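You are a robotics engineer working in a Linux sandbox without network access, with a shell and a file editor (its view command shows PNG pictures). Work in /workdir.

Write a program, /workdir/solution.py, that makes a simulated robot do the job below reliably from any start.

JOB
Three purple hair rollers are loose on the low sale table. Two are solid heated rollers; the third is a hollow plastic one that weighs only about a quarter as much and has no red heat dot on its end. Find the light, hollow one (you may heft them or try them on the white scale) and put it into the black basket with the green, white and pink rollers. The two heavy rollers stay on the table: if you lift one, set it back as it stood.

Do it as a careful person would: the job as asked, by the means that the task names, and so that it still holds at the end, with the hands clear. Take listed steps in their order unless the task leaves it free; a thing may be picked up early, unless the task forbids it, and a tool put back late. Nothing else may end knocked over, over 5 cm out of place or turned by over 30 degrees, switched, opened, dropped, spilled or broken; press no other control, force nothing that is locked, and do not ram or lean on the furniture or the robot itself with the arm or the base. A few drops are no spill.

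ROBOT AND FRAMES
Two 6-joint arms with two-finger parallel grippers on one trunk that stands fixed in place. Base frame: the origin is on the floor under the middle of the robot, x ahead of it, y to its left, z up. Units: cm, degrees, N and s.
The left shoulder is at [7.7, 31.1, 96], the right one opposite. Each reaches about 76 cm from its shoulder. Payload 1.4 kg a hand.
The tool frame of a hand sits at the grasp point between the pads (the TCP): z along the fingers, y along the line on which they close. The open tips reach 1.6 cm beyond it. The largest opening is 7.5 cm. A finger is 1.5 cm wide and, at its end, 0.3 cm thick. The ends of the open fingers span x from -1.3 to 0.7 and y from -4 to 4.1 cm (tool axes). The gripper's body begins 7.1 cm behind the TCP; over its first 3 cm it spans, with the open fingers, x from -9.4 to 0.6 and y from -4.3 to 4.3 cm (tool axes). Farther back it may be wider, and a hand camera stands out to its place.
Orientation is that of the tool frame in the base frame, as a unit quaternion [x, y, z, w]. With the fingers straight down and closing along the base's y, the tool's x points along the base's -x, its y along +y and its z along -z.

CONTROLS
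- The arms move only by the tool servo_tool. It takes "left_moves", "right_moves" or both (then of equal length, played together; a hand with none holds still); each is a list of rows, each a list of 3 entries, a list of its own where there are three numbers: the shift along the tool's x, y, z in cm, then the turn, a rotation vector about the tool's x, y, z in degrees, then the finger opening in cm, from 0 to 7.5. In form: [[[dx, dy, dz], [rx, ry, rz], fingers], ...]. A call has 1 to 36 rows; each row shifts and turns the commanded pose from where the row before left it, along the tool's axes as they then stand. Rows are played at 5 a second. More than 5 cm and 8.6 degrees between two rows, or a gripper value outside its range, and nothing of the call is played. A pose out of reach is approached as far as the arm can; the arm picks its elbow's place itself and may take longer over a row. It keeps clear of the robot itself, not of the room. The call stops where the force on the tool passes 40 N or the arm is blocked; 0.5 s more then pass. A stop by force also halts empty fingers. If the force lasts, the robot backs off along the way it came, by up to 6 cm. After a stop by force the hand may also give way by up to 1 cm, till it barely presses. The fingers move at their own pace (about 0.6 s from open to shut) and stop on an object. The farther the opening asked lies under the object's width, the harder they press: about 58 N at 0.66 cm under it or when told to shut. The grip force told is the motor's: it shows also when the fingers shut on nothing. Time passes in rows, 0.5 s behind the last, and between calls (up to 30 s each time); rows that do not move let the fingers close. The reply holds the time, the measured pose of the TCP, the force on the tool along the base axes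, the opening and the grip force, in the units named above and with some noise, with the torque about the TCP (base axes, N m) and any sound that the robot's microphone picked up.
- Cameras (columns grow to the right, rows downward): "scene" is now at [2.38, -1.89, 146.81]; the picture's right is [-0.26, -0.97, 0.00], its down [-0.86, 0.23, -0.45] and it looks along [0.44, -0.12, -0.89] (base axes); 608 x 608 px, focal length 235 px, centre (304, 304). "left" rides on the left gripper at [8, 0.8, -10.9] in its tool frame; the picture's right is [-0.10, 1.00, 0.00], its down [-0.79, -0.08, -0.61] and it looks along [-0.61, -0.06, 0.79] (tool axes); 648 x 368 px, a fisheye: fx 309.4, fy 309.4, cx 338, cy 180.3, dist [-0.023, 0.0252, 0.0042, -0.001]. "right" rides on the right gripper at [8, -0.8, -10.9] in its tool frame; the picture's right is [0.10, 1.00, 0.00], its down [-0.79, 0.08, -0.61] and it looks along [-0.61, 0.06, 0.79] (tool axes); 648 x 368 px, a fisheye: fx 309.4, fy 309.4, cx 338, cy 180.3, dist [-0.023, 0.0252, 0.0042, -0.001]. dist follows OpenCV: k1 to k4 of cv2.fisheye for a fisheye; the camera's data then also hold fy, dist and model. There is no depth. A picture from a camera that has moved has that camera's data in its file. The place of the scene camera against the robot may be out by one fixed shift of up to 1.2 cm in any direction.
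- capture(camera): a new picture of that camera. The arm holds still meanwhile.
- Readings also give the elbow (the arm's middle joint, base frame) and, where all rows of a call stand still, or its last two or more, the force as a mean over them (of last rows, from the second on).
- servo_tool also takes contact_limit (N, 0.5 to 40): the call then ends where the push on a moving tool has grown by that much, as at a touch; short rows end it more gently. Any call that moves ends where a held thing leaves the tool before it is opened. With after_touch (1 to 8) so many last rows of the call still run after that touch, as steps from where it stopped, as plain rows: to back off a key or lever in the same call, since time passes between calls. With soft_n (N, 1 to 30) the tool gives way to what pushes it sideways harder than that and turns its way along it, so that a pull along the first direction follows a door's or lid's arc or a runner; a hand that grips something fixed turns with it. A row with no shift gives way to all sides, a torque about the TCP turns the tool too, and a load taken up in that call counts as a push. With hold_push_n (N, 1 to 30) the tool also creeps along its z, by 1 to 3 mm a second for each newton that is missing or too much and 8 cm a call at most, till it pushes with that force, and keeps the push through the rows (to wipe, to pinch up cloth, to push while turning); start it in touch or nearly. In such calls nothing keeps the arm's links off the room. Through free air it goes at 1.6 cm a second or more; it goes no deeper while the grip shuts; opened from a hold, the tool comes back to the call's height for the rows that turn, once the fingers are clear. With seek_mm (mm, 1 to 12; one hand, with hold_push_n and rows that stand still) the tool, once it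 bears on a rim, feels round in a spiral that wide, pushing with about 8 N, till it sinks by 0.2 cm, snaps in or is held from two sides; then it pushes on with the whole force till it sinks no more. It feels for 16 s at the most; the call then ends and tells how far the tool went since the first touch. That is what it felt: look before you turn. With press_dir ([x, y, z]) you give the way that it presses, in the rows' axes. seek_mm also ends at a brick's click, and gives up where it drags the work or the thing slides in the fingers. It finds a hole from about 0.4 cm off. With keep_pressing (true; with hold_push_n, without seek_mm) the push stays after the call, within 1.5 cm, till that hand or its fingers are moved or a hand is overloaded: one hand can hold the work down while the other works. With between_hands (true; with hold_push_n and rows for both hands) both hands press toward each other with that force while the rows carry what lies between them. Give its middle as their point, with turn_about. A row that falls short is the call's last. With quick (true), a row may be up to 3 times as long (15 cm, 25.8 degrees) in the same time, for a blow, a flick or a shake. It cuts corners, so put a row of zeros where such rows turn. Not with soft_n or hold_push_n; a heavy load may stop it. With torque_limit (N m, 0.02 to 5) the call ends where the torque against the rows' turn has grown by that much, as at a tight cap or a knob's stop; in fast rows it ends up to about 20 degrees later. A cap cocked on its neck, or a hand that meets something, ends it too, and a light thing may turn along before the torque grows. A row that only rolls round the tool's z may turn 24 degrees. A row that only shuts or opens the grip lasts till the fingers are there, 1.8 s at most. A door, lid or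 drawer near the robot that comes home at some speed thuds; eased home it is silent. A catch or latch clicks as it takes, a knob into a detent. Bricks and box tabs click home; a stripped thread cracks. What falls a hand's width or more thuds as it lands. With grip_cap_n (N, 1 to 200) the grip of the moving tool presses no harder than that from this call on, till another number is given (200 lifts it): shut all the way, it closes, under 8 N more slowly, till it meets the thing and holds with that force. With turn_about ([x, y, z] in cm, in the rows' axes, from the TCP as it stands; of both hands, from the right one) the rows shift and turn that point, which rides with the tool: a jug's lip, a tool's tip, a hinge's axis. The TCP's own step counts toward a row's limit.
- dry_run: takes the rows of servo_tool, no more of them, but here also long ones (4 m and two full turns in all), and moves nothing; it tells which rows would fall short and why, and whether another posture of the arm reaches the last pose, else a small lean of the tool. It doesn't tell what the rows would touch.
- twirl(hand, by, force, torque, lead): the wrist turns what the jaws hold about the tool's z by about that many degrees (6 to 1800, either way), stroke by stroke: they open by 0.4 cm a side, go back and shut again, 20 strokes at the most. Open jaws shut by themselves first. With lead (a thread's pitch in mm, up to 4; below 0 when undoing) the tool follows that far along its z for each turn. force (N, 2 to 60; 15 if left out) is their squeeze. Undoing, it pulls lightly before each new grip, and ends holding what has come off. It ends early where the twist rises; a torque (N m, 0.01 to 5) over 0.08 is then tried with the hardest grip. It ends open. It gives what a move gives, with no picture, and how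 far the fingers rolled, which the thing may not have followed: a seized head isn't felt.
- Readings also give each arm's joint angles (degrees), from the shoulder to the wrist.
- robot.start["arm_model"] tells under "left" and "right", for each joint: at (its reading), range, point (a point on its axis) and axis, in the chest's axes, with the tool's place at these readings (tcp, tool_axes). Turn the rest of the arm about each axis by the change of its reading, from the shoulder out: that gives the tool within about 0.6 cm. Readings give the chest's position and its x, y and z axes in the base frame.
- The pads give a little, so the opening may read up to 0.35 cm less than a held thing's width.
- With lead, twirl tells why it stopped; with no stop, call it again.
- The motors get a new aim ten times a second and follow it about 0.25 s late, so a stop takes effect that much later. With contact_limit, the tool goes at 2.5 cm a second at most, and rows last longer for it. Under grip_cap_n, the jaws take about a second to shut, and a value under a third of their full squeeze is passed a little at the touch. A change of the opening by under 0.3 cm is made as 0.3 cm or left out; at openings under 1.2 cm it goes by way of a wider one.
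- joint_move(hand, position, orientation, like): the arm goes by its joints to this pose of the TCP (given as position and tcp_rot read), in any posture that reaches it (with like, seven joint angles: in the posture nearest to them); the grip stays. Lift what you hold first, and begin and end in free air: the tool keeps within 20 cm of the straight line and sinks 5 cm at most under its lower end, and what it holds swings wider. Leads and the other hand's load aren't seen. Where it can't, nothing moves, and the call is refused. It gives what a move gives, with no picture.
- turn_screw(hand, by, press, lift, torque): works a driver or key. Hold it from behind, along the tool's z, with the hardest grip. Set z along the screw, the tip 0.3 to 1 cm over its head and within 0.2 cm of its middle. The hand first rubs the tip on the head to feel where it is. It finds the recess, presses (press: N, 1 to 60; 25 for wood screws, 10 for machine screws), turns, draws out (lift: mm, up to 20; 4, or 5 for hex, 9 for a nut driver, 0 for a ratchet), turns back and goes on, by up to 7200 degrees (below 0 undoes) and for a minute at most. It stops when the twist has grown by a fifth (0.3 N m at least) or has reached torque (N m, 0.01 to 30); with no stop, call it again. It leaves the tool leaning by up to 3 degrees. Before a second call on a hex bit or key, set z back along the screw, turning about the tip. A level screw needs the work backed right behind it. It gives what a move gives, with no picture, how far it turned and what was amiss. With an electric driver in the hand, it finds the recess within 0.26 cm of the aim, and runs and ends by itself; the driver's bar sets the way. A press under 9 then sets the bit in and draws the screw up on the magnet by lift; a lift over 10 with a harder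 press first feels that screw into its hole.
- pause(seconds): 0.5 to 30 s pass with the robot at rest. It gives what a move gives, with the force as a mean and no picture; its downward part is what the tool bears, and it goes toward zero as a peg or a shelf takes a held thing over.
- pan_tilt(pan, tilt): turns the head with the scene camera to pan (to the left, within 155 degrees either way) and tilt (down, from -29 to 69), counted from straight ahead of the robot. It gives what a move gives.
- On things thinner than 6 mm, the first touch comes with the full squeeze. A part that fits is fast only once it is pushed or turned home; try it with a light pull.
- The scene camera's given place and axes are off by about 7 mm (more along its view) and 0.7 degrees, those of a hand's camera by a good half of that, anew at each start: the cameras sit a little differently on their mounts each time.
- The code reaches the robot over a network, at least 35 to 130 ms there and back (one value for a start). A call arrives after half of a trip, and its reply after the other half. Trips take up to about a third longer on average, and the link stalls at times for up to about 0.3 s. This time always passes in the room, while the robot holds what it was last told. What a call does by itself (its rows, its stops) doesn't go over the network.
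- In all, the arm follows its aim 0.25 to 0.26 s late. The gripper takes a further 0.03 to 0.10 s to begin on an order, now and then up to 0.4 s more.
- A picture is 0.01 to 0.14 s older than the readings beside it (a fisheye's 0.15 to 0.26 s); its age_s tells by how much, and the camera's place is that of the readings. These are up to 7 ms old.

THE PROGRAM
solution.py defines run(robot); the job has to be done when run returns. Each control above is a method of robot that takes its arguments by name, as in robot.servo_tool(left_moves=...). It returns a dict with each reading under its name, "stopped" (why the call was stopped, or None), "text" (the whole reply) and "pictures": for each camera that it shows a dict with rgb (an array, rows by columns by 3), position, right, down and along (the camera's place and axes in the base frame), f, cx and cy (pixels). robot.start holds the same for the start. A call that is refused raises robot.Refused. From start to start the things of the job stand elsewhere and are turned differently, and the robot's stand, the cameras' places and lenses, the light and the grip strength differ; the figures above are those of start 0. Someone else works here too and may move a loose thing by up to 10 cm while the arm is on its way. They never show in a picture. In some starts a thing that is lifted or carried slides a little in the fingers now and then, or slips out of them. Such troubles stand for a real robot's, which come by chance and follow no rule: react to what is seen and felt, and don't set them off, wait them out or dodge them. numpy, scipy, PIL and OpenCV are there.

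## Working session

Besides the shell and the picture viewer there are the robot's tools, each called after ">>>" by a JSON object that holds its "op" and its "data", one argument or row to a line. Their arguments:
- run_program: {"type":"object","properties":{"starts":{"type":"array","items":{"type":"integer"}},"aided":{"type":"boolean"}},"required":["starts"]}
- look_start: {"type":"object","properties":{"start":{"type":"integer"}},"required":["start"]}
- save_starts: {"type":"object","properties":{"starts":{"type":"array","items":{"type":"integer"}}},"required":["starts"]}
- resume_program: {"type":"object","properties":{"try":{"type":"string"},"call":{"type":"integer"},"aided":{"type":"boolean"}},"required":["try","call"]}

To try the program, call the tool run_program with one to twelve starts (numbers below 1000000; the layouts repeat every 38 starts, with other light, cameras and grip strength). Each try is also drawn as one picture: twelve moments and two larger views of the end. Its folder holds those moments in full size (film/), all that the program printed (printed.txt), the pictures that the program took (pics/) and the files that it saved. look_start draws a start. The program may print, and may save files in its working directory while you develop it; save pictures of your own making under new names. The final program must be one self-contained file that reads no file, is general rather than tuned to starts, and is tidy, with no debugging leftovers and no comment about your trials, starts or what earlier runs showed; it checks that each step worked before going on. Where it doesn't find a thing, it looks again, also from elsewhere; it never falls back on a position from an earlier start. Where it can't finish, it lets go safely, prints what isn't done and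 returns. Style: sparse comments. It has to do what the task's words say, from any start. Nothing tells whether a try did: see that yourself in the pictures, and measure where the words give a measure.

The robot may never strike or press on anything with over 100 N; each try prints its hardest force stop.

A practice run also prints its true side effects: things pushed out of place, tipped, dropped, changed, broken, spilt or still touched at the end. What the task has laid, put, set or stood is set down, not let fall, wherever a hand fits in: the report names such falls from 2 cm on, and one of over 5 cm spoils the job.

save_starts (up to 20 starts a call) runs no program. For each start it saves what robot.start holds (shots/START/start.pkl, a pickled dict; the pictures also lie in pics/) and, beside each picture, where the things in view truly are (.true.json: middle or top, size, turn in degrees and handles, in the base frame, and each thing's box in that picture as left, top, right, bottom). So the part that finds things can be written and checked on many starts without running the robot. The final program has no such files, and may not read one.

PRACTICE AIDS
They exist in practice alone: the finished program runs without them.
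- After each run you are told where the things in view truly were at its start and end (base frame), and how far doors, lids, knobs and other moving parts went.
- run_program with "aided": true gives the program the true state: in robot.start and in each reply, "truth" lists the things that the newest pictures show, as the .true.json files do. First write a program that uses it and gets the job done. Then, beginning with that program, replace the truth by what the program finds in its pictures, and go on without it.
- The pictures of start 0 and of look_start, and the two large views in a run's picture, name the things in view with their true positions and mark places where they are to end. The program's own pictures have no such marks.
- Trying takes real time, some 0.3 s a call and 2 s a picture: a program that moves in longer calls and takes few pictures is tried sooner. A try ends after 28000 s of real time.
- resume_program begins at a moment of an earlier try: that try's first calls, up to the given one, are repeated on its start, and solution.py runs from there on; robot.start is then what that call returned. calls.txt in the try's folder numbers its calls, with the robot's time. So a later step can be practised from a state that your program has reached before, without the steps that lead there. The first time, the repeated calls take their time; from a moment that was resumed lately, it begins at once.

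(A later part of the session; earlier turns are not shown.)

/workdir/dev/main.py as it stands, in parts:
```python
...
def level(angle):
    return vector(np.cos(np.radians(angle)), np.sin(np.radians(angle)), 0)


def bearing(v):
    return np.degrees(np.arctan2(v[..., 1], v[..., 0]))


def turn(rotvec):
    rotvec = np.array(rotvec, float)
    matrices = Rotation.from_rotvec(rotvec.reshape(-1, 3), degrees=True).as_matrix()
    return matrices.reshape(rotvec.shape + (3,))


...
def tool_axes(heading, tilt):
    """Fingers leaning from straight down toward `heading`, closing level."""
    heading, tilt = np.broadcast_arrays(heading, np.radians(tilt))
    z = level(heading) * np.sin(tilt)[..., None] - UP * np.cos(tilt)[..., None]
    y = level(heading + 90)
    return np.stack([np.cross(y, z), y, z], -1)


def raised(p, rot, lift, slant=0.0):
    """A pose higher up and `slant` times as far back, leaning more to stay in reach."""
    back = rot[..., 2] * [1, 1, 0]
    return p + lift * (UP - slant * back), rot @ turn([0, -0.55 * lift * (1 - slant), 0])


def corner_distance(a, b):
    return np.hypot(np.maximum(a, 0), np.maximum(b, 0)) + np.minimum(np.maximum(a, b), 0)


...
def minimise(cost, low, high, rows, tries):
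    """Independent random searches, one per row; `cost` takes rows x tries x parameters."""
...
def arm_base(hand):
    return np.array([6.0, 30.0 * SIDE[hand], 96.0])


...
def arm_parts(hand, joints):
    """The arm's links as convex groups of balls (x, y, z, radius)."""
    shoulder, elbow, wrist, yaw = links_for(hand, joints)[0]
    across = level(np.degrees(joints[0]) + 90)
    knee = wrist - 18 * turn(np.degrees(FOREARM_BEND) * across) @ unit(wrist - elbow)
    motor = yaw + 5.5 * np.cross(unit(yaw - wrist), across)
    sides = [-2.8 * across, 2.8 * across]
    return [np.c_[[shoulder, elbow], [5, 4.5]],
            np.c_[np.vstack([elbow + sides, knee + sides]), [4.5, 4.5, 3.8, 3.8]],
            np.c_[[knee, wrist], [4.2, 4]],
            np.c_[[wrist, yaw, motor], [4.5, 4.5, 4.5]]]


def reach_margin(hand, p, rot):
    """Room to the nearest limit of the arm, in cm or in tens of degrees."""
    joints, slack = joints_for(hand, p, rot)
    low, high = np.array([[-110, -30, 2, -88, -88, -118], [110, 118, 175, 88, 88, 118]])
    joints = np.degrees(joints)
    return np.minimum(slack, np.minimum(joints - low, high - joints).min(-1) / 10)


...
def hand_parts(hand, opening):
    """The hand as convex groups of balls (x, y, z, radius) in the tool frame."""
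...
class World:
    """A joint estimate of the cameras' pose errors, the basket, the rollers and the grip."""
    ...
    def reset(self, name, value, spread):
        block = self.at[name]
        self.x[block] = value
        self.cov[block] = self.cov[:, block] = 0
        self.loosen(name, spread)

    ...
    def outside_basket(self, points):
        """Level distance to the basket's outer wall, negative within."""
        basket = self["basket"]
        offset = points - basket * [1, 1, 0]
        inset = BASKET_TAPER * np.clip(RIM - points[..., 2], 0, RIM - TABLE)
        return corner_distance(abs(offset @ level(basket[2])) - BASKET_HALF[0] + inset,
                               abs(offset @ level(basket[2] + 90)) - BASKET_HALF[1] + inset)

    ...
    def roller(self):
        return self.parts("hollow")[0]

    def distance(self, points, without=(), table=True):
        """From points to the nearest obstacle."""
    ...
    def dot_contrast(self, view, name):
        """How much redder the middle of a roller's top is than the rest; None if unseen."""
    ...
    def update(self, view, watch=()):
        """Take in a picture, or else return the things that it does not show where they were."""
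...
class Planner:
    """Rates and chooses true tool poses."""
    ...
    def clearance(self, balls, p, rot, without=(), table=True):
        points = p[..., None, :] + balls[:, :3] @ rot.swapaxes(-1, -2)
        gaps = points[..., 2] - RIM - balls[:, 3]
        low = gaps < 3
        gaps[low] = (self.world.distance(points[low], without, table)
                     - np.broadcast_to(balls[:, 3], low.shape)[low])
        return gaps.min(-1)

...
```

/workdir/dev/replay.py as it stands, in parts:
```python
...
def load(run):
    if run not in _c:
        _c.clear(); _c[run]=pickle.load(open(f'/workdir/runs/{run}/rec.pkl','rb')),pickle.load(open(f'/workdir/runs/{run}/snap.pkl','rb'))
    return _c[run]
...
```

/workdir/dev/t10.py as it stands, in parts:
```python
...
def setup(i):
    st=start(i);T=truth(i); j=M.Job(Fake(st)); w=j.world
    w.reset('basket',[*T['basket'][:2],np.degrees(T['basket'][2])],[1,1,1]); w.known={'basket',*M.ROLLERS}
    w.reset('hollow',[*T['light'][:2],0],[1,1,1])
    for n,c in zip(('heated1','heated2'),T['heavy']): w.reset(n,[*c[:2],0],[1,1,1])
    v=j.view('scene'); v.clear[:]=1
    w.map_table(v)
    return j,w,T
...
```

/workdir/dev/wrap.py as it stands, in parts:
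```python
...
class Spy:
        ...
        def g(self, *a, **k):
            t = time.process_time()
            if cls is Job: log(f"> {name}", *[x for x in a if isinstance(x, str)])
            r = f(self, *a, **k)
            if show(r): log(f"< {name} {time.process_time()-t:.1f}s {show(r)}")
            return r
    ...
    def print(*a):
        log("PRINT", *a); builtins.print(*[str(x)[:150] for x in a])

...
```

View /workdir/pics/sheet.png

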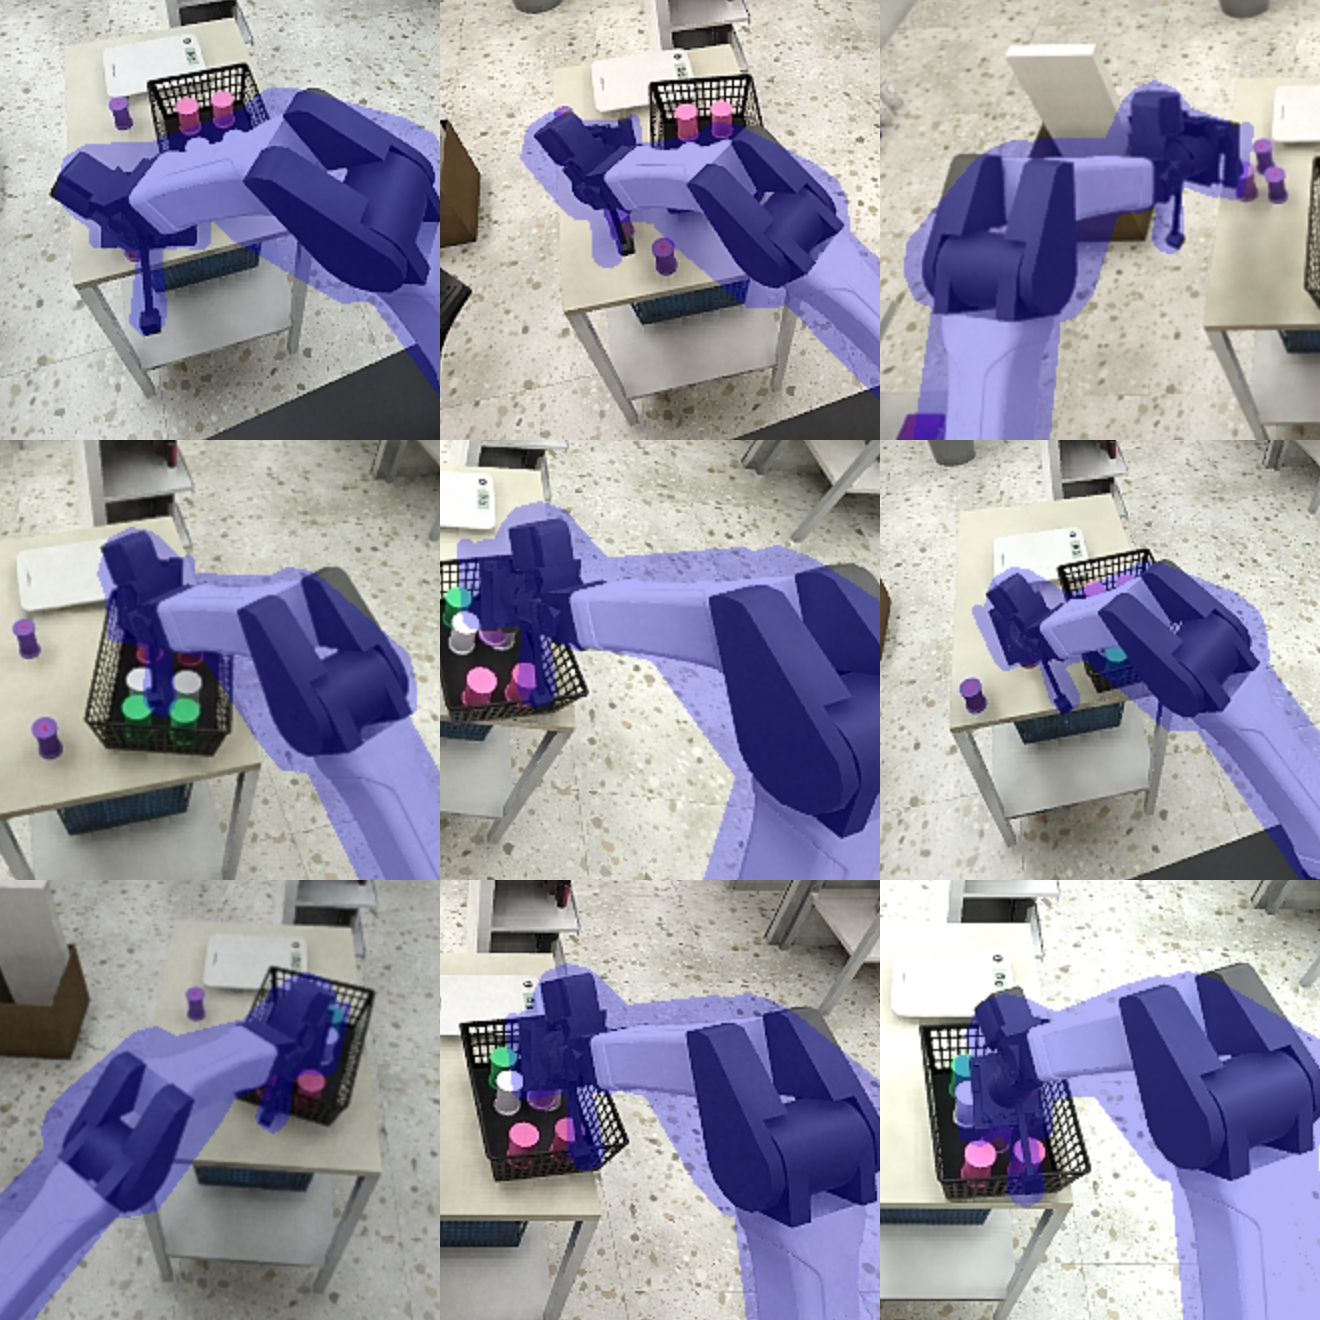

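```bash
cd /workdir/dev; sed -i 's/\[4.5, 4.5, 3.8, 3.8\]/[4, 4, 5, 5]/; s/\[\[knee, wrist\], \[4.2, 4\]\]/[[knee, wrist], [4.2, 3.8]]/; s/motor = yaw + 5.5 /motor = yaw + 6 /' main.py
cat > t17.py <<'EOF'
import main as M, numpy as np, t10
np.set_printoptions(suppress=True,precision=2,linewidth=160)
L=[(17,(48.7,-4.4),(50.2,0.9)),(23,(55.1,.9),(53.1,-6.4)),(4,(68.6,-1.3),(59.1,-.7)),(6,(74.1,11.9),(79.1,3.6)),(9,(73.9,16),(64.4,15.3)),(12,(65.5,18.3),(59,15.2)),(13,(50.8,2.6),(60.8,3.2)),(14,(68.3,3.1),(71.8,10.8)),(15,(58.9,-4.6),(64.4,.1)),(18,(69.8,20.7),(72.2,11.3)),(3,(68.4,1.4),(63.1,1.8))]
for i,a,b in L:
    j,w,T=t10.setup(i)
    path=np.linspace([*a,76.4],[*b,76.4],20)
    sc=[t for t in T['all'] if 'scale' in t['name']]
    print(i,'wall gap end %.1f min %.1f'%(w.outside_basket(path[-1])-2.1,w.outside_basket(path).min()-2.1),'rim %.1f'%(w.outside_basket(path[-1]*[1,1,0]+80*M.UP)),
      'heated end %.1f min %.1f'%(min(np.linalg.norm(path[-1,:2]-h[:2]) for h in T['heavy'])-4,min(np.linalg.norm(path[:,:2]-h[:2],axis=1).min() for h in T['heavy'])-4), [(t['centre'],t['size'],t.get('yaw')) for t in sc][:1])
print({t['name'] for t in T['all']})
print([t for t in T['all'] if 'table' in t['name']])
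EOF
python t17.py
```

```text
17 wall gap end 6.7 min 3.2 rim 7.7 heated end 1.0 min 1.0 []
23 wall gap end 3.4 min 3.4 rim 4.7 heated end 6.5 min 4.8 []
4 wall gap end 5.7 min 5.6 rim 6.9 heated end 7.0 min 7.0 []
6 wall gap end 5.9 min 5.9 rim 7.3 heated end 6.1 min 6.1 []
9 wall gap end 10.6 min 10.6 rim 11.9 heated end 6.0 min 1.8 []
12 wall gap end 3.2 min 3.2 rim 4.6 heated end 1.0 min 1.0 []
13 wall gap end 5.5 min 5.5 rim 6.9 heated end 2.1 min 2.1 []
14 wall gap end 12.0 min 4.3 rim 13.4 heated end 6.6 min 6.5 []
15 wall gap end 10.9 min 6.1 rim 12.2 heated end 5.8 min 5.8 []
18 wall gap end 3.0 min 3.0 rim 4.3 heated end 3.9 min 2.1 []
3 wall gap end 11.5 min 10.9 rim 12.8 heated end 10.4 min 10.2 []
{'roller basket', 'hair net box', 'hair roller', 'perm rod box', 'heated roller', 'hair bead box', 'hair clip box'}
[]
```

```bash
cd /workdir/dev; cat > t18.py <<'EOF'
import main as M, numpy as np, t10, pickle
rng=np.random.default_rng(0)
cases=[]
for i in range(38):
    j,w,T=t10.setup(i)
    c=w.roller().centre
    d=rng.uniform(5,10,600)[:,None]*M.level(rng.uniform(0,360,600))
    path=c+np.linspace(0.3,1,9)[:,None,None]*d
    ok=(w.outside_basket(path*[1,1,0]+80*M.UP)>3.8).all(0)
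    for h in T['heavy']: ok&=(np.linalg.norm(path[...,:2]-h[:2],axis=2)>5).all(0)
    spots,inset=w.table
    ok&=np.linalg.norm((c+d)[:,None,:2]-spots[None,:,:2],axis=2).min(1)<1.9
    w.rng=None
    for q in (c+d)[ok][:8]: cases.append((i,q,{k:v for k,v in w.__dict__.items()}))
pickle.dump(cases,open('/tmp/cases.pkl','wb')); print(len(cases))
EOF
python t18.py
cat > t19.py <<'EOF'
import main as M, numpy as np, pickle, copy, sys
np.set_printoptions(suppress=True,precision=2,linewidth=160)
cases=pickle.load(open('/tmp/cases.pkl','rb'))
def world(case):
    w=M.World(); rng=w.rng; w.__dict__.update(copy.deepcopy(case[2])); w.rng=rng; w.reset('hollow',[*case[1][:2],0],[1,1,1]); return w
def best(w,emax,rollmax,opening,dmin=0.5):
    P=M.Planner(w); top=w.roller().centre+3.2*M.UP; res=[]
    for hand in M.SIDE:
        if np.linalg.norm(top-M.arm_base(hand))>84: continue
        a=M.bearing(top-M.arm_base(hand)); balls=np.vstack(M.hand_parts(hand,opening))
        def cost(x):
            rot=M.tool_axes(x[...,0],x[...,1])@M.turn(x[...,4:5]*[0,0,1])
            p=top-x[...,2:3]*M.UP-rot[...,2]*x[...,3:4]
            path=[M.raised(p,rot,l,1.0) for l in (0,2,5)]
            m=np.min([M.reach_margin(hand,*q) for q in path],0); c=10-m; ok=m>0.25
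            c[ok]=-np.min([P.clearance(balls,q[ok],r[ok],('hollow',)) for q,r in path],0)
            return c
        x,c=M.minimise(cost,[a-115,-4,dmin,0,-rollmax],[a+115,90,1.7,emax,rollmax],1,500)
        res.append((c[0],hand,x[0]))
    return min(res,key=lambda r:r[0]) if res else (20,'',0)
if __name__=='__main__':
    G=[]
    for case in cases:
        w=world(case); r0=best(w,0,0,5.8); g=[-r0[0]]
        if g[0]<1.0:
            rs=[best(w,*a) for a in ((1.1,0,5.8),(2.3,0,5.8),(1.1,35,5.8),(2.3,35,5.8))]
            g+=[-r[0] for r in rs]
            print(case[0],case[1][:2],np.array(g),rs[-1][1],rs[-1][2],flush=True)
        else: g*=5
        G.append(g)
    G=np.array(G)
    for t in (0,0.4,0.7,1.0): print(t,(G<t).mean(0))
EOF
time python t19.py
```

```text
304
0 [72.76  7.02] [0.58 0.76 1.4  2.04 2.09] left [-61.76  61.95   0.5    1.53  35.  ]
1 [78.8  15.39] [-1.16  0.01  1.21  1.16  1.87] left [  1.88  68.03   1.01   2.3  -31.68]
1 [72.1  12.21] [0.95 2.   3.   1.89 3.  ] left [-57.24  59.52   1.67   2.28   3.94]
2 [77.45 10.69] [-0.46  0.3   1.49  2.17  3.  ] left [ -8.39  59.21   0.5    2.3  -33.74]
2 [76.85  9.1 ] [0.03 0.68 1.21 2.03 2.89] left [-21.    61.42   0.5    2.3  -35.  ]
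2 [75.55  9.61] [0.92 1.08 1.33 2.38 3.14] left [-21.36  57.49   0.5    2.13 -33.28]
3 [73.97  2.27] [0.88 2.35 3.24 3.18 3.2 ] left [ -1.74  60.87   0.86   2.24 -18.51]
3 [74.43  3.28] [0.8  2.34 3.24 3.18 3.2 ] left [ -3.67  61.18   0.86   2.29 -18.65]
4 [77.05 -6.16] [-2.34 -1.17 -0.58 -0.38 -0.59] right [ 28.73  67.88   1.18   2.25 -21.35]
4 [74.67 -4.8 ] [-0.93 -0.1  -0.04 -0.17  0.91] left [-19.96  74.26   0.54   2.3  -35.  ]
4 [76.33  2.28] [-10.26  -0.63   1.08   1.07   3.17] left [-26.9   66.11   1.36   2.3   34.74]
4 [74.91 -7.  ] [-0.83 -0.58 -0.29 -0.25 -0.23] right [-16.76  70.2    0.5    0.86  28.66]
4 [74.29 -6.65] [-0.75 -0.4  -0.19 -0.28 -0.11] right [-16.66  70.47   0.5    2.1   25.8 ]
6 [75.2   5.07] [-0.14  0.17  1.17  0.31  1.24] left [-24.09  59.04   0.5    2.3  -35.  ]
6 [77.9   6.74] [-10.23  -0.59   0.89   0.82   1.31] left [-37.38  70.05   1.35   2.3   25.12]
6 [71.93  6.14] [0.85 0.91 1.82 1.14 2.17] left [-53.48  62.58   1.6    2.3  -14.91]
6 [75.48  6.44] [0.53 1.06 1.91 1.7  2.  ] left [-42.23  64.89   1.07   2.28   2.35]
6 [71.49  4.87] [0.03 0.4  0.73 0.06 1.37] left [-57.47  65.93   1.3    2.1  -12.44]
6 [81.58  7.39] [-13.44 -12.36 -11.18 -12.31 -11.13] left [ -8.35  83.29   0.5    2.3  -35.  ]
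7 [76.03  3.13] [-2.53  0.12  2.03  3.    3.14] left [ -3.49  64.62   0.97   2.25 -35.  ]
7 [70.51 -7.08] [-0.26  0.24  0.48 -0.07  0.49] left [-64.36  74.51   1.7    2.27  35.  ]
8 [73.98  0.7 ] [-0.33  0.43  2.3   1.01  1.8 ] left [-45.8   66.36   1.63   2.3   22.02]
8 [72.58  0.74] [0.56 2.08 2.86 1.62 2.57] left [-58.65  68.24   1.34   2.3   34.35]
8 [74.46 -0.87] [-0.96  0.01  0.94  0.21  0.76] left [-39.96  68.08   1.61   2.3   12.13]
8 [72.54  0.55] [0.58 1.95 2.91 1.87 2.74] left [-59.18  69.19   0.6    2.24  32.12]
8 [73.86  0.77] [0.18 0.69 2.47 1.15 1.91] left [-46.65  66.02   1.61   2.3   22.14]
8 [74.57 -0.63] [-1.21  0.05  1.07  0.18  0.97] left [-46.51  69.84   1.49   2.3   23.04]
8 [73.23  0.74] [0.81 1.52 2.72 1.32 2.24] left [-50.86  63.69   1.67   2.3   21.63]
10 [73.47  2.91] [0.08 1.91 2.84 1.31 1.85] left [-55.46  69.26   0.56   0.98  25.22]
10 [73.58  3.24] [0.64 2.1  3.02 1.91 2.57] left [-58.96  66.68   1.28   2.29  30.47]
10 [74.13  3.46] [0.98 1.61 2.84 1.3  2.47] left [-52.4   64.93   1.48   2.3   23.04]
10 [72.21  1.79] [0.18 0.7  1.76 0.97 2.06] left [-63.7   67.82   1.28   2.3   26.19]
12 [70.68 10.07] [0.81 1.   1.37 2.17 2.2 ] left [-32.46  49.02   0.57   0.11 -34.6 ]
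12 [69.92 13.18] [0.94 1.38 1.78 2.27 3.09] left [-21.64  38.31   0.54   2.28 -34.56]
12 [73.38 13.08] [0.33 0.38 1.17 1.64 1.63] left [-47.96  55.89   0.55   0.21  25.97]
12 [68.58  8.95] [0.27 0.45 0.43 1.16 1.45] left [-33.25  41.23   0.5    1.44 -35.  ]
12 [69.8   9.66] [0.44 0.64 0.62 1.76 2.01] left [-33.2   44.7    0.5    1.13 -35.  ]
14 [74.67  3.7 ] [0.71 1.21 3.1  2.15 3.08] left [-35.06  62.96   0.74   2.3  -19.71]
14 [76.36  1.58] [-10.54  -1.36   1.14   0.33   1.57] left [-32.25  69.83   0.54   2.3   15.5 ]
14 [75.71  3.  ] [-1.59  0.18  2.4   1.25  2.41] left [-29.42  66.21   0.53   2.3   12.03]
18 [71.21 11.95] [-0.06 -0.05  0.22  0.3   0.88] left [-73.69  74.43   0.75   1.79  29.14]
18 [70.53 13.44] [-0.08  0.47  0.89  0.73  1.14] left [-61.12  69.08   1.36   2.12 -32.6 ]
18 [73.6  11.52] [-0.11 -0.06  0.28  0.06  0.72] left [-67.17  74.18   1.57   2.28  35.  ]
18 [71.78 13.89] [0.43 0.7  1.28 1.74 1.85] left [-67.88  63.46   0.87   1.71  35.  ]
18 [73.67 12.13] [-0.14 -0.14  0.35  0.13  1.12] left [-67.16  73.22   1.42   2.3   35.  ]
18 [69.65 14.69] [0.24 0.97 1.79 1.33 1.79] left [-61.98  67.31   1.52   2.3  -35.  ]
18 [71.96 13.87] [0.45 0.75 1.22 1.54 1.65] left [-68.7   67.46   0.95   1.15  35.  ]
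23 [81.25  1.64] [-14.93 -13.85 -12.66 -13.79 -12.61] left [-12.13  83.44   0.5    2.3  -35.  ]
23 [77.23  0.15] [-11.84 -10.76  -1.55 -10.7    0.26] left [-15.52  76.8    0.5    2.3  -35.  ]
23 [67.58  0.49] [0.96 1.01 1.61 3.04 3.09] left [  8.46  47.45   0.52   1.48 -35.  ]
23 [77.28 -2.97] [-10.88  -9.8   -0.61  -1.78  -1.13] right [ 43.47  78.29   0.52   1.98 -35.  ]
26 [70.49  0.53] [0.69 0.81 0.97 1.99 1.8 ] left [-68.98  66.13   1.34   1.6   35.  ]
26 [69.74  1.43] [0.36 0.49 0.51 1.51 1.78] left [-66.54  59.16   1.18   1.31  35.  ]
27 [71.42  0.28] [0.9  1.49 1.99 1.6  2.17] left [-35.86  59.76   0.5    2.3  -25.52]
31 [72.54  2.58] [0.6  0.7  2.02 1.79 2.29] left [-43.27  60.28   1.68   2.24 -12.25]
31 [78.76  4.82] [-11.61 -10.53  -0.86 -10.48   0.89] left [-11.12  74.31   0.54   2.3  -35.  ]
31 [76.09  6.59] [-0.01  1.19  2.59  2.06  3.05] left [-13.68  60.75   0.53   2.3  -12.43]
35 [76.97  3.94] [-10.27  -0.63   0.99   0.66   1.23] left [-24.98  69.     0.52   2.1   -4.7 ]
35 [80.57  7.84] [-12.38 -11.3  -10.12 -11.24 -10.07] left [ -7.96  83.09   0.5    2.3  -35.  ]
36 [74.62  2.72] [0.12 0.65 2.41 1.44 2.21] left [-54.24  68.13   1.45   2.29  31.08]
36 [76.36  2.03] [-10.38  -0.9    1.14   0.36   0.99] left [-40.57  70.74   1.49   2.3   25.19]
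36 [77.13  7.3 ] [-1.35  0.38  2.92  1.96  3.28] left [-27.7   64.2    0.8    2.3   22.82]
36 [78.63  3.75] [-11.84 -10.75  -1.5  -10.7    0.28] left [-11.61  76.71   0.5    2.3  -35.  ]
0 [0.1  0.06 0.04 0.04 0.02]
0.4 [0.13 0.1  0.05 0.07 0.03]
0.7 [0.17 0.12 0.06 0.07 0.03]
1.0 [0.21 0.15 0.08 0.08 0.06]
real	2m18.896s
user	2m6.121s
sys	0m12.934s
```

```bash
cd /workdir/dev; cat > t20.py <<'EOF'
import main as M, numpy as np, pickle, copy, sys
from t19 import cases, world
def clear(w,balls,p,rot):
    pts=p[...,None,:]+balls[:,:3]@rot.swapaxes(-1,-2)
    d=np.minimum(w.distance(pts,('hollow',)),M.corner_distance(w.outside_basket(pts),pts[...,2]-80))
    return (d-balls[:,3]).min(-1)
def best(w,emax,leanmax,opening,both=True,slant=1.0,tmax=72):
    top=w.roller().centre+3.2*M.UP; res=[]
    for hand in M.SIDE:
        if np.linalg.norm(top-M.arm_base(hand))>84: continue
        a=M.bearing(top-M.arm_base(hand)); balls=np.vstack(M.hand_parts(hand,opening))
        def cost(x):
            rot=M.turn(x[...,4:5]*M.level(x[...,0]))@M.tool_axes(x[...,0],x[...,1])
            p=top-x[...,2:3]*M.UP-rot[...,2]*x[...,3:4]
            path=[M.raised(p,rot,l,slant) for l in (0,2,5)]
            m=np.min([M.reach_margin(hand,*q) for q in path],0); c=10-m; ok=m>0.25
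            if both: path+=[M.raised(p,rot,l,0) for l in (2,5)]
            c[ok]=-np.min([clear(w,balls,q[ok],r[ok]) for q,r in path],0)
            return c
        x,c=M.minimise(cost,[a-115,-4,0.5,0,-leanmax],[a+115,tmax,1.7,emax,leanmax],1,500)
        res.append((c[0],hand,x[0]))
    return min(res,key=lambda r:r[0]) if res else (20,'',0)
if __name__=='__main__':
    G=[]; hard=[]
    for k,case in enumerate(cases):
        w=world(case); r0=best(w,0,0,5.8); g=[-r0[0]]
        if g[0]<1.0:
            hard.append(k)
            rs=[best(w,*a) for a in ((2.3,0,5.8),(1.2,25,5.8),(2.3,15,5.8),(2.3,25,5.8),(2.3,25,5.8,False),(2.3,25,5.8,True,0.5),(2.3,35,5.8,True,1,80))]
            g+=[-r[0] for r in rs]
            if g[4]<1: print(case[0],case[1][:2],np.array(g),rs[3][1],rs[3][2],flush=True)
        else: g*=8
        G.append(g)
    G=np.array(G); pickle.dump(hard,open('/tmp/hard.pkl','wb'))
    for t in (0,0.4,0.7,1.0): print(t,100*(G<t).mean(0))
EOF
time python t20.py
```

```text
4 [77.05 -6.16] [-10.61  -1.82  -2.49  -1.81  -1.83  -1.6   -1.83  -1.23] right [  4.96  72.     1.46   2.3  -12.15]
4 [74.67 -4.8 ] [-1.28 -0.34 -0.88  0.15  0.12  0.12  0.12  0.57] right [-15.5   72.     0.81   2.29   7.05]
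4 [74.91 -7.  ] [-2.38 -1.25 -1.58 -1.11 -1.5  -1.5  -1.5  -1.2 ] right [-19.69  71.72   0.81   0.78  16.59]
4 [74.29 -6.65] [-1.86 -0.8  -0.97 -0.68 -1.02 -1.02 -1.02 -0.57] right [-30.63  72.     1.05   1.7   25.  ]
6 [77.9   6.74] [-11.23   0.72   0.02   0.03   0.57   0.57   0.57   1.9 ] left [  4.45  64.44   1.7    2.3  -25.  ]
6 [81.58  7.39] [-14.51 -12.27 -12.93 -12.1  -11.83 -11.83 -11.83 -11.16] left [ -2.45  72.     0.8    2.3  -25.  ]
7 [70.51 -7.08] [-1.03 -0.51 -0.93 -0.56 -0.4  -0.33 -0.4   0.16] left [ -6.27  59.61   0.5    1.88 -24.19]
8 [74.46 -0.87] [-10.08   0.65  -0.56   0.74   0.57   0.67   0.54   1.2 ] left [-27.02  67.38   1.62   2.3  -15.91]
8 [74.57 -0.63] [-10.27   1.11  -0.35   0.86   0.74   0.74   0.69   1.25] left [-25.67  66.88   1.6    2.3  -16.32]
14 [76.36  1.58] [-11.54   0.26  -9.97   0.4    0.75   0.75   1.07   1.72] left [-10.62  66.23   0.91   2.3  -25.  ]
18 [71.21 11.95] [-0.48  0.31  0.34  0.38  0.92  0.92  0.93  1.63] left [ 27.25  31.67   0.58   2.17 -25.  ]
23 [81.25  1.64] [-16.02 -13.79 -14.44 -13.61 -13.34 -13.34 -13.34 -12.65] left [ -6.45  72.     0.8    2.3  -25.  ]
23 [77.23  0.15] [-12.87 -10.63 -11.29 -10.46 -10.19 -10.19 -10.19  -0.72] left [ -8.53  72.     0.8    2.3  -25.  ]
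23 [77.28 -2.97] [-11.89  -2.63 -10.32  -3.14  -3.44  -3.44  -3.7   -1.86] right [21.44 72.    1.58  2.3  -4.77]
31 [78.76  4.82] [-12.64 -10.4  -11.06 -10.23  -9.96  -9.96  -9.96   0.56] left [ -4.89  72.     0.8    2.3  -25.  ]
35 [76.97  3.94] [-11.26   0.88   0.     0.93   0.99   0.99   0.99   1.96] left [-13.7   66.88   1.36   2.3  -17.25]
35 [80.57  7.84] [-13.42 -11.19 -11.85 -11.01 -10.75 -10.75 -10.75 -10.09] left [ -2.35  72.     0.8    2.3  -25.  ]
36 [76.36  2.03] [-11.37   0.45  -9.8    0.57   0.9    0.9    0.9    0.92] left [-49.11  68.95   1.55   2.29  23.52]
36 [78.63  3.75] [-12.86 -10.63 -11.29 -10.45 -10.19 -10.19 -10.19  -0.74] left [ -5.67  72.     0.8    2.3  -25.  ]
0 [12.5   3.95  5.26  3.62  3.62  3.62  3.62  2.96]
0.4 [15.13  4.93  6.58  5.59  3.95  3.95  3.95  3.29]
0.7 [16.78  6.58  7.57  6.25  4.61  4.61  4.93  3.95]
1.0 [19.41  8.55  8.55  7.57  6.25  6.25  5.92  4.61]
real	6m3.118s
user	5m58.834s
sys	0m4.074s
```

```bash
cd /workdir/dev; diff main_v3.py main.py; ls /workdir/runs | tail -3
```

```text
177a178,190
> def arm_parts(hand, joints):
>     """The arm's links as convex groups of balls (x, y, z, radius)."""
>     shoulder, elbow, wrist, yaw = links_for(hand, joints)[0]
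>     across = level(np.degrees(joints[0]) + 90)
>     knee = wrist - 18 * turn(np.degrees(FOREARM_BEND) * across) @ unit(wrist - elbow)
>     motor = yaw + 6 * np.cross(unit(yaw - wrist), across)
>     sides = [-2.8 * across, 2.8 * across]
>     return [np.c_[[shoulder, elbow], [5, 4.5]],
>             np.c_[np.vstack([elbow + sides, knee + sides]), [4, 4, 5, 5]],
>             np.c_[[knee, wrist], [4.2, 3.8]],
>             np.c_[[wrist, yaw, motor], [4.5, 4.5, 4.5]]]
> 
> 
306c319
<         spokes = np.vstack([np.eye(3), -np.eye(3)])
---
>         spokes = unit(np.indices((3, 3, 3)).reshape(3, -1).T - 1.0)
1049,1050c1062
<                 links = np.c_[links_for(hand, joints_for(hand, *self.reading(hand))[0])[0], [5, 6, 6, 7]]
<                 groups += [links[k:k + 2] for k in range(3)]
---
>                 groups += arm_parts(hand, joints_for(hand, *self.reading(hand))[0])
011_start3
011_start5
011_start7
```

```bash
cd /workdir/dev; cat > t21.py <<'EOF'
import main as M, numpy as np, glob, replay
f=lambda c:'   -  ' if c is None else '%6.3f'%c
for run in sorted(glob.glob('/workdir/runs/01[01]_*')):
    run=run.split('/')[-1]; rec,snap=replay.load(run); out=run.ljust(12)
    ns=sorted(snap); k=[i for i,n in enumerate(ns) if snap[n][1]=='left'][0]
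    for n in ns[k-1:k+2]:
        w,v=replay.get(run,n); w.update(v)
        out+=' | '+v.camera[0]+' '.join(f(w.dot_contrast(v,name)) for name in M.ROLLERS)
    print(out,flush=True)
EOF
python t21.py; grep -h -B1 "^> put" /workdir/runs/01[01]*/log.txt | grep miss | sed -E 's/.*\[(.*)\].*/\1/' | awk '{print $3}' | sort -n | tr '\n' ' '
```

```text
010_start17  | s-0.006  0.099  0.209 | l   -      -    0.298 | r   -      -      -  
010_start23  | s-0.003  0.097  0.163 | l-0.001    -    0.155 | r-0.002  0.046    -  
010_start4   | s-0.004  0.099  0.215 | l   -      -    0.286 | r 0.006  0.063    -  
010_start6   | s-0.005  0.097  0.194 | l   -      -      -   | r   -    0.078    -  
010_start8   | s-0.005  0.063  0.122 | l   -      -    0.359 | r   -      -      -  
010_start9   | s-0.007  0.080  0.105 | l   -      -    0.128 | r-0.004  0.121    -  
011_start10  | s-0.000  0.151  0.294 | l   -      -      -   | r   -    0.091    -  
011_start11  | s-0.002  0.148  0.215 | l   -      -    0.373 | r   -    0.084    -  
011_start12  | s-0.004  0.113  0.168 | l   -      -      -   | r   -    0.115    -  
011_start13  | s-0.004  0.130  0.164 | l-0.001  0.201  0.362 | r-0.000  0.185    -  
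011_start14  | s-0.003  0.159  0.239 | l 0.000  0.086  0.313 | r   -    0.142  0.234
011_start15  | s-0.006  0.079  0.151 | l-0.001    -    0.314 | r   -    0.122    -  
011_start16  | s-0.006  0.071  0.142 | l 0.001  0.133  0.354 | r-0.002  0.106    -  
011_start18  | s-0.004  0.096  0.184 | l   -      -      -   | r   -      -      -  
011_start19  | s-0.005  0.132  0.193 | l 0.000  0.314    -   | r-0.002  0.174    -  
011_start3   | s-0.001  0.144  0.271 | l-0.001  0.128  0.326 | r 0.003  0.112    -  
011_start5   | s-0.002  0.093  0.172 | l 0.001    -    0.272 | r   -    0.133    -  
011_start7   | s 0.000  0.136  0.192 | l-0.000    -    0.358 | r-0.001  0.065    -  
-2.05 -0.85 -0.83 -0.75 -0.71 -0.59 -0.56 -0.52 -0.48 -0.48 -0.44 -0.42 -0.39 -0.39 -0.3 -0.3 -0.19 -0.17 -0.17 -0.12 -0.05 -0.04 0.03 0.53 0.53 
```

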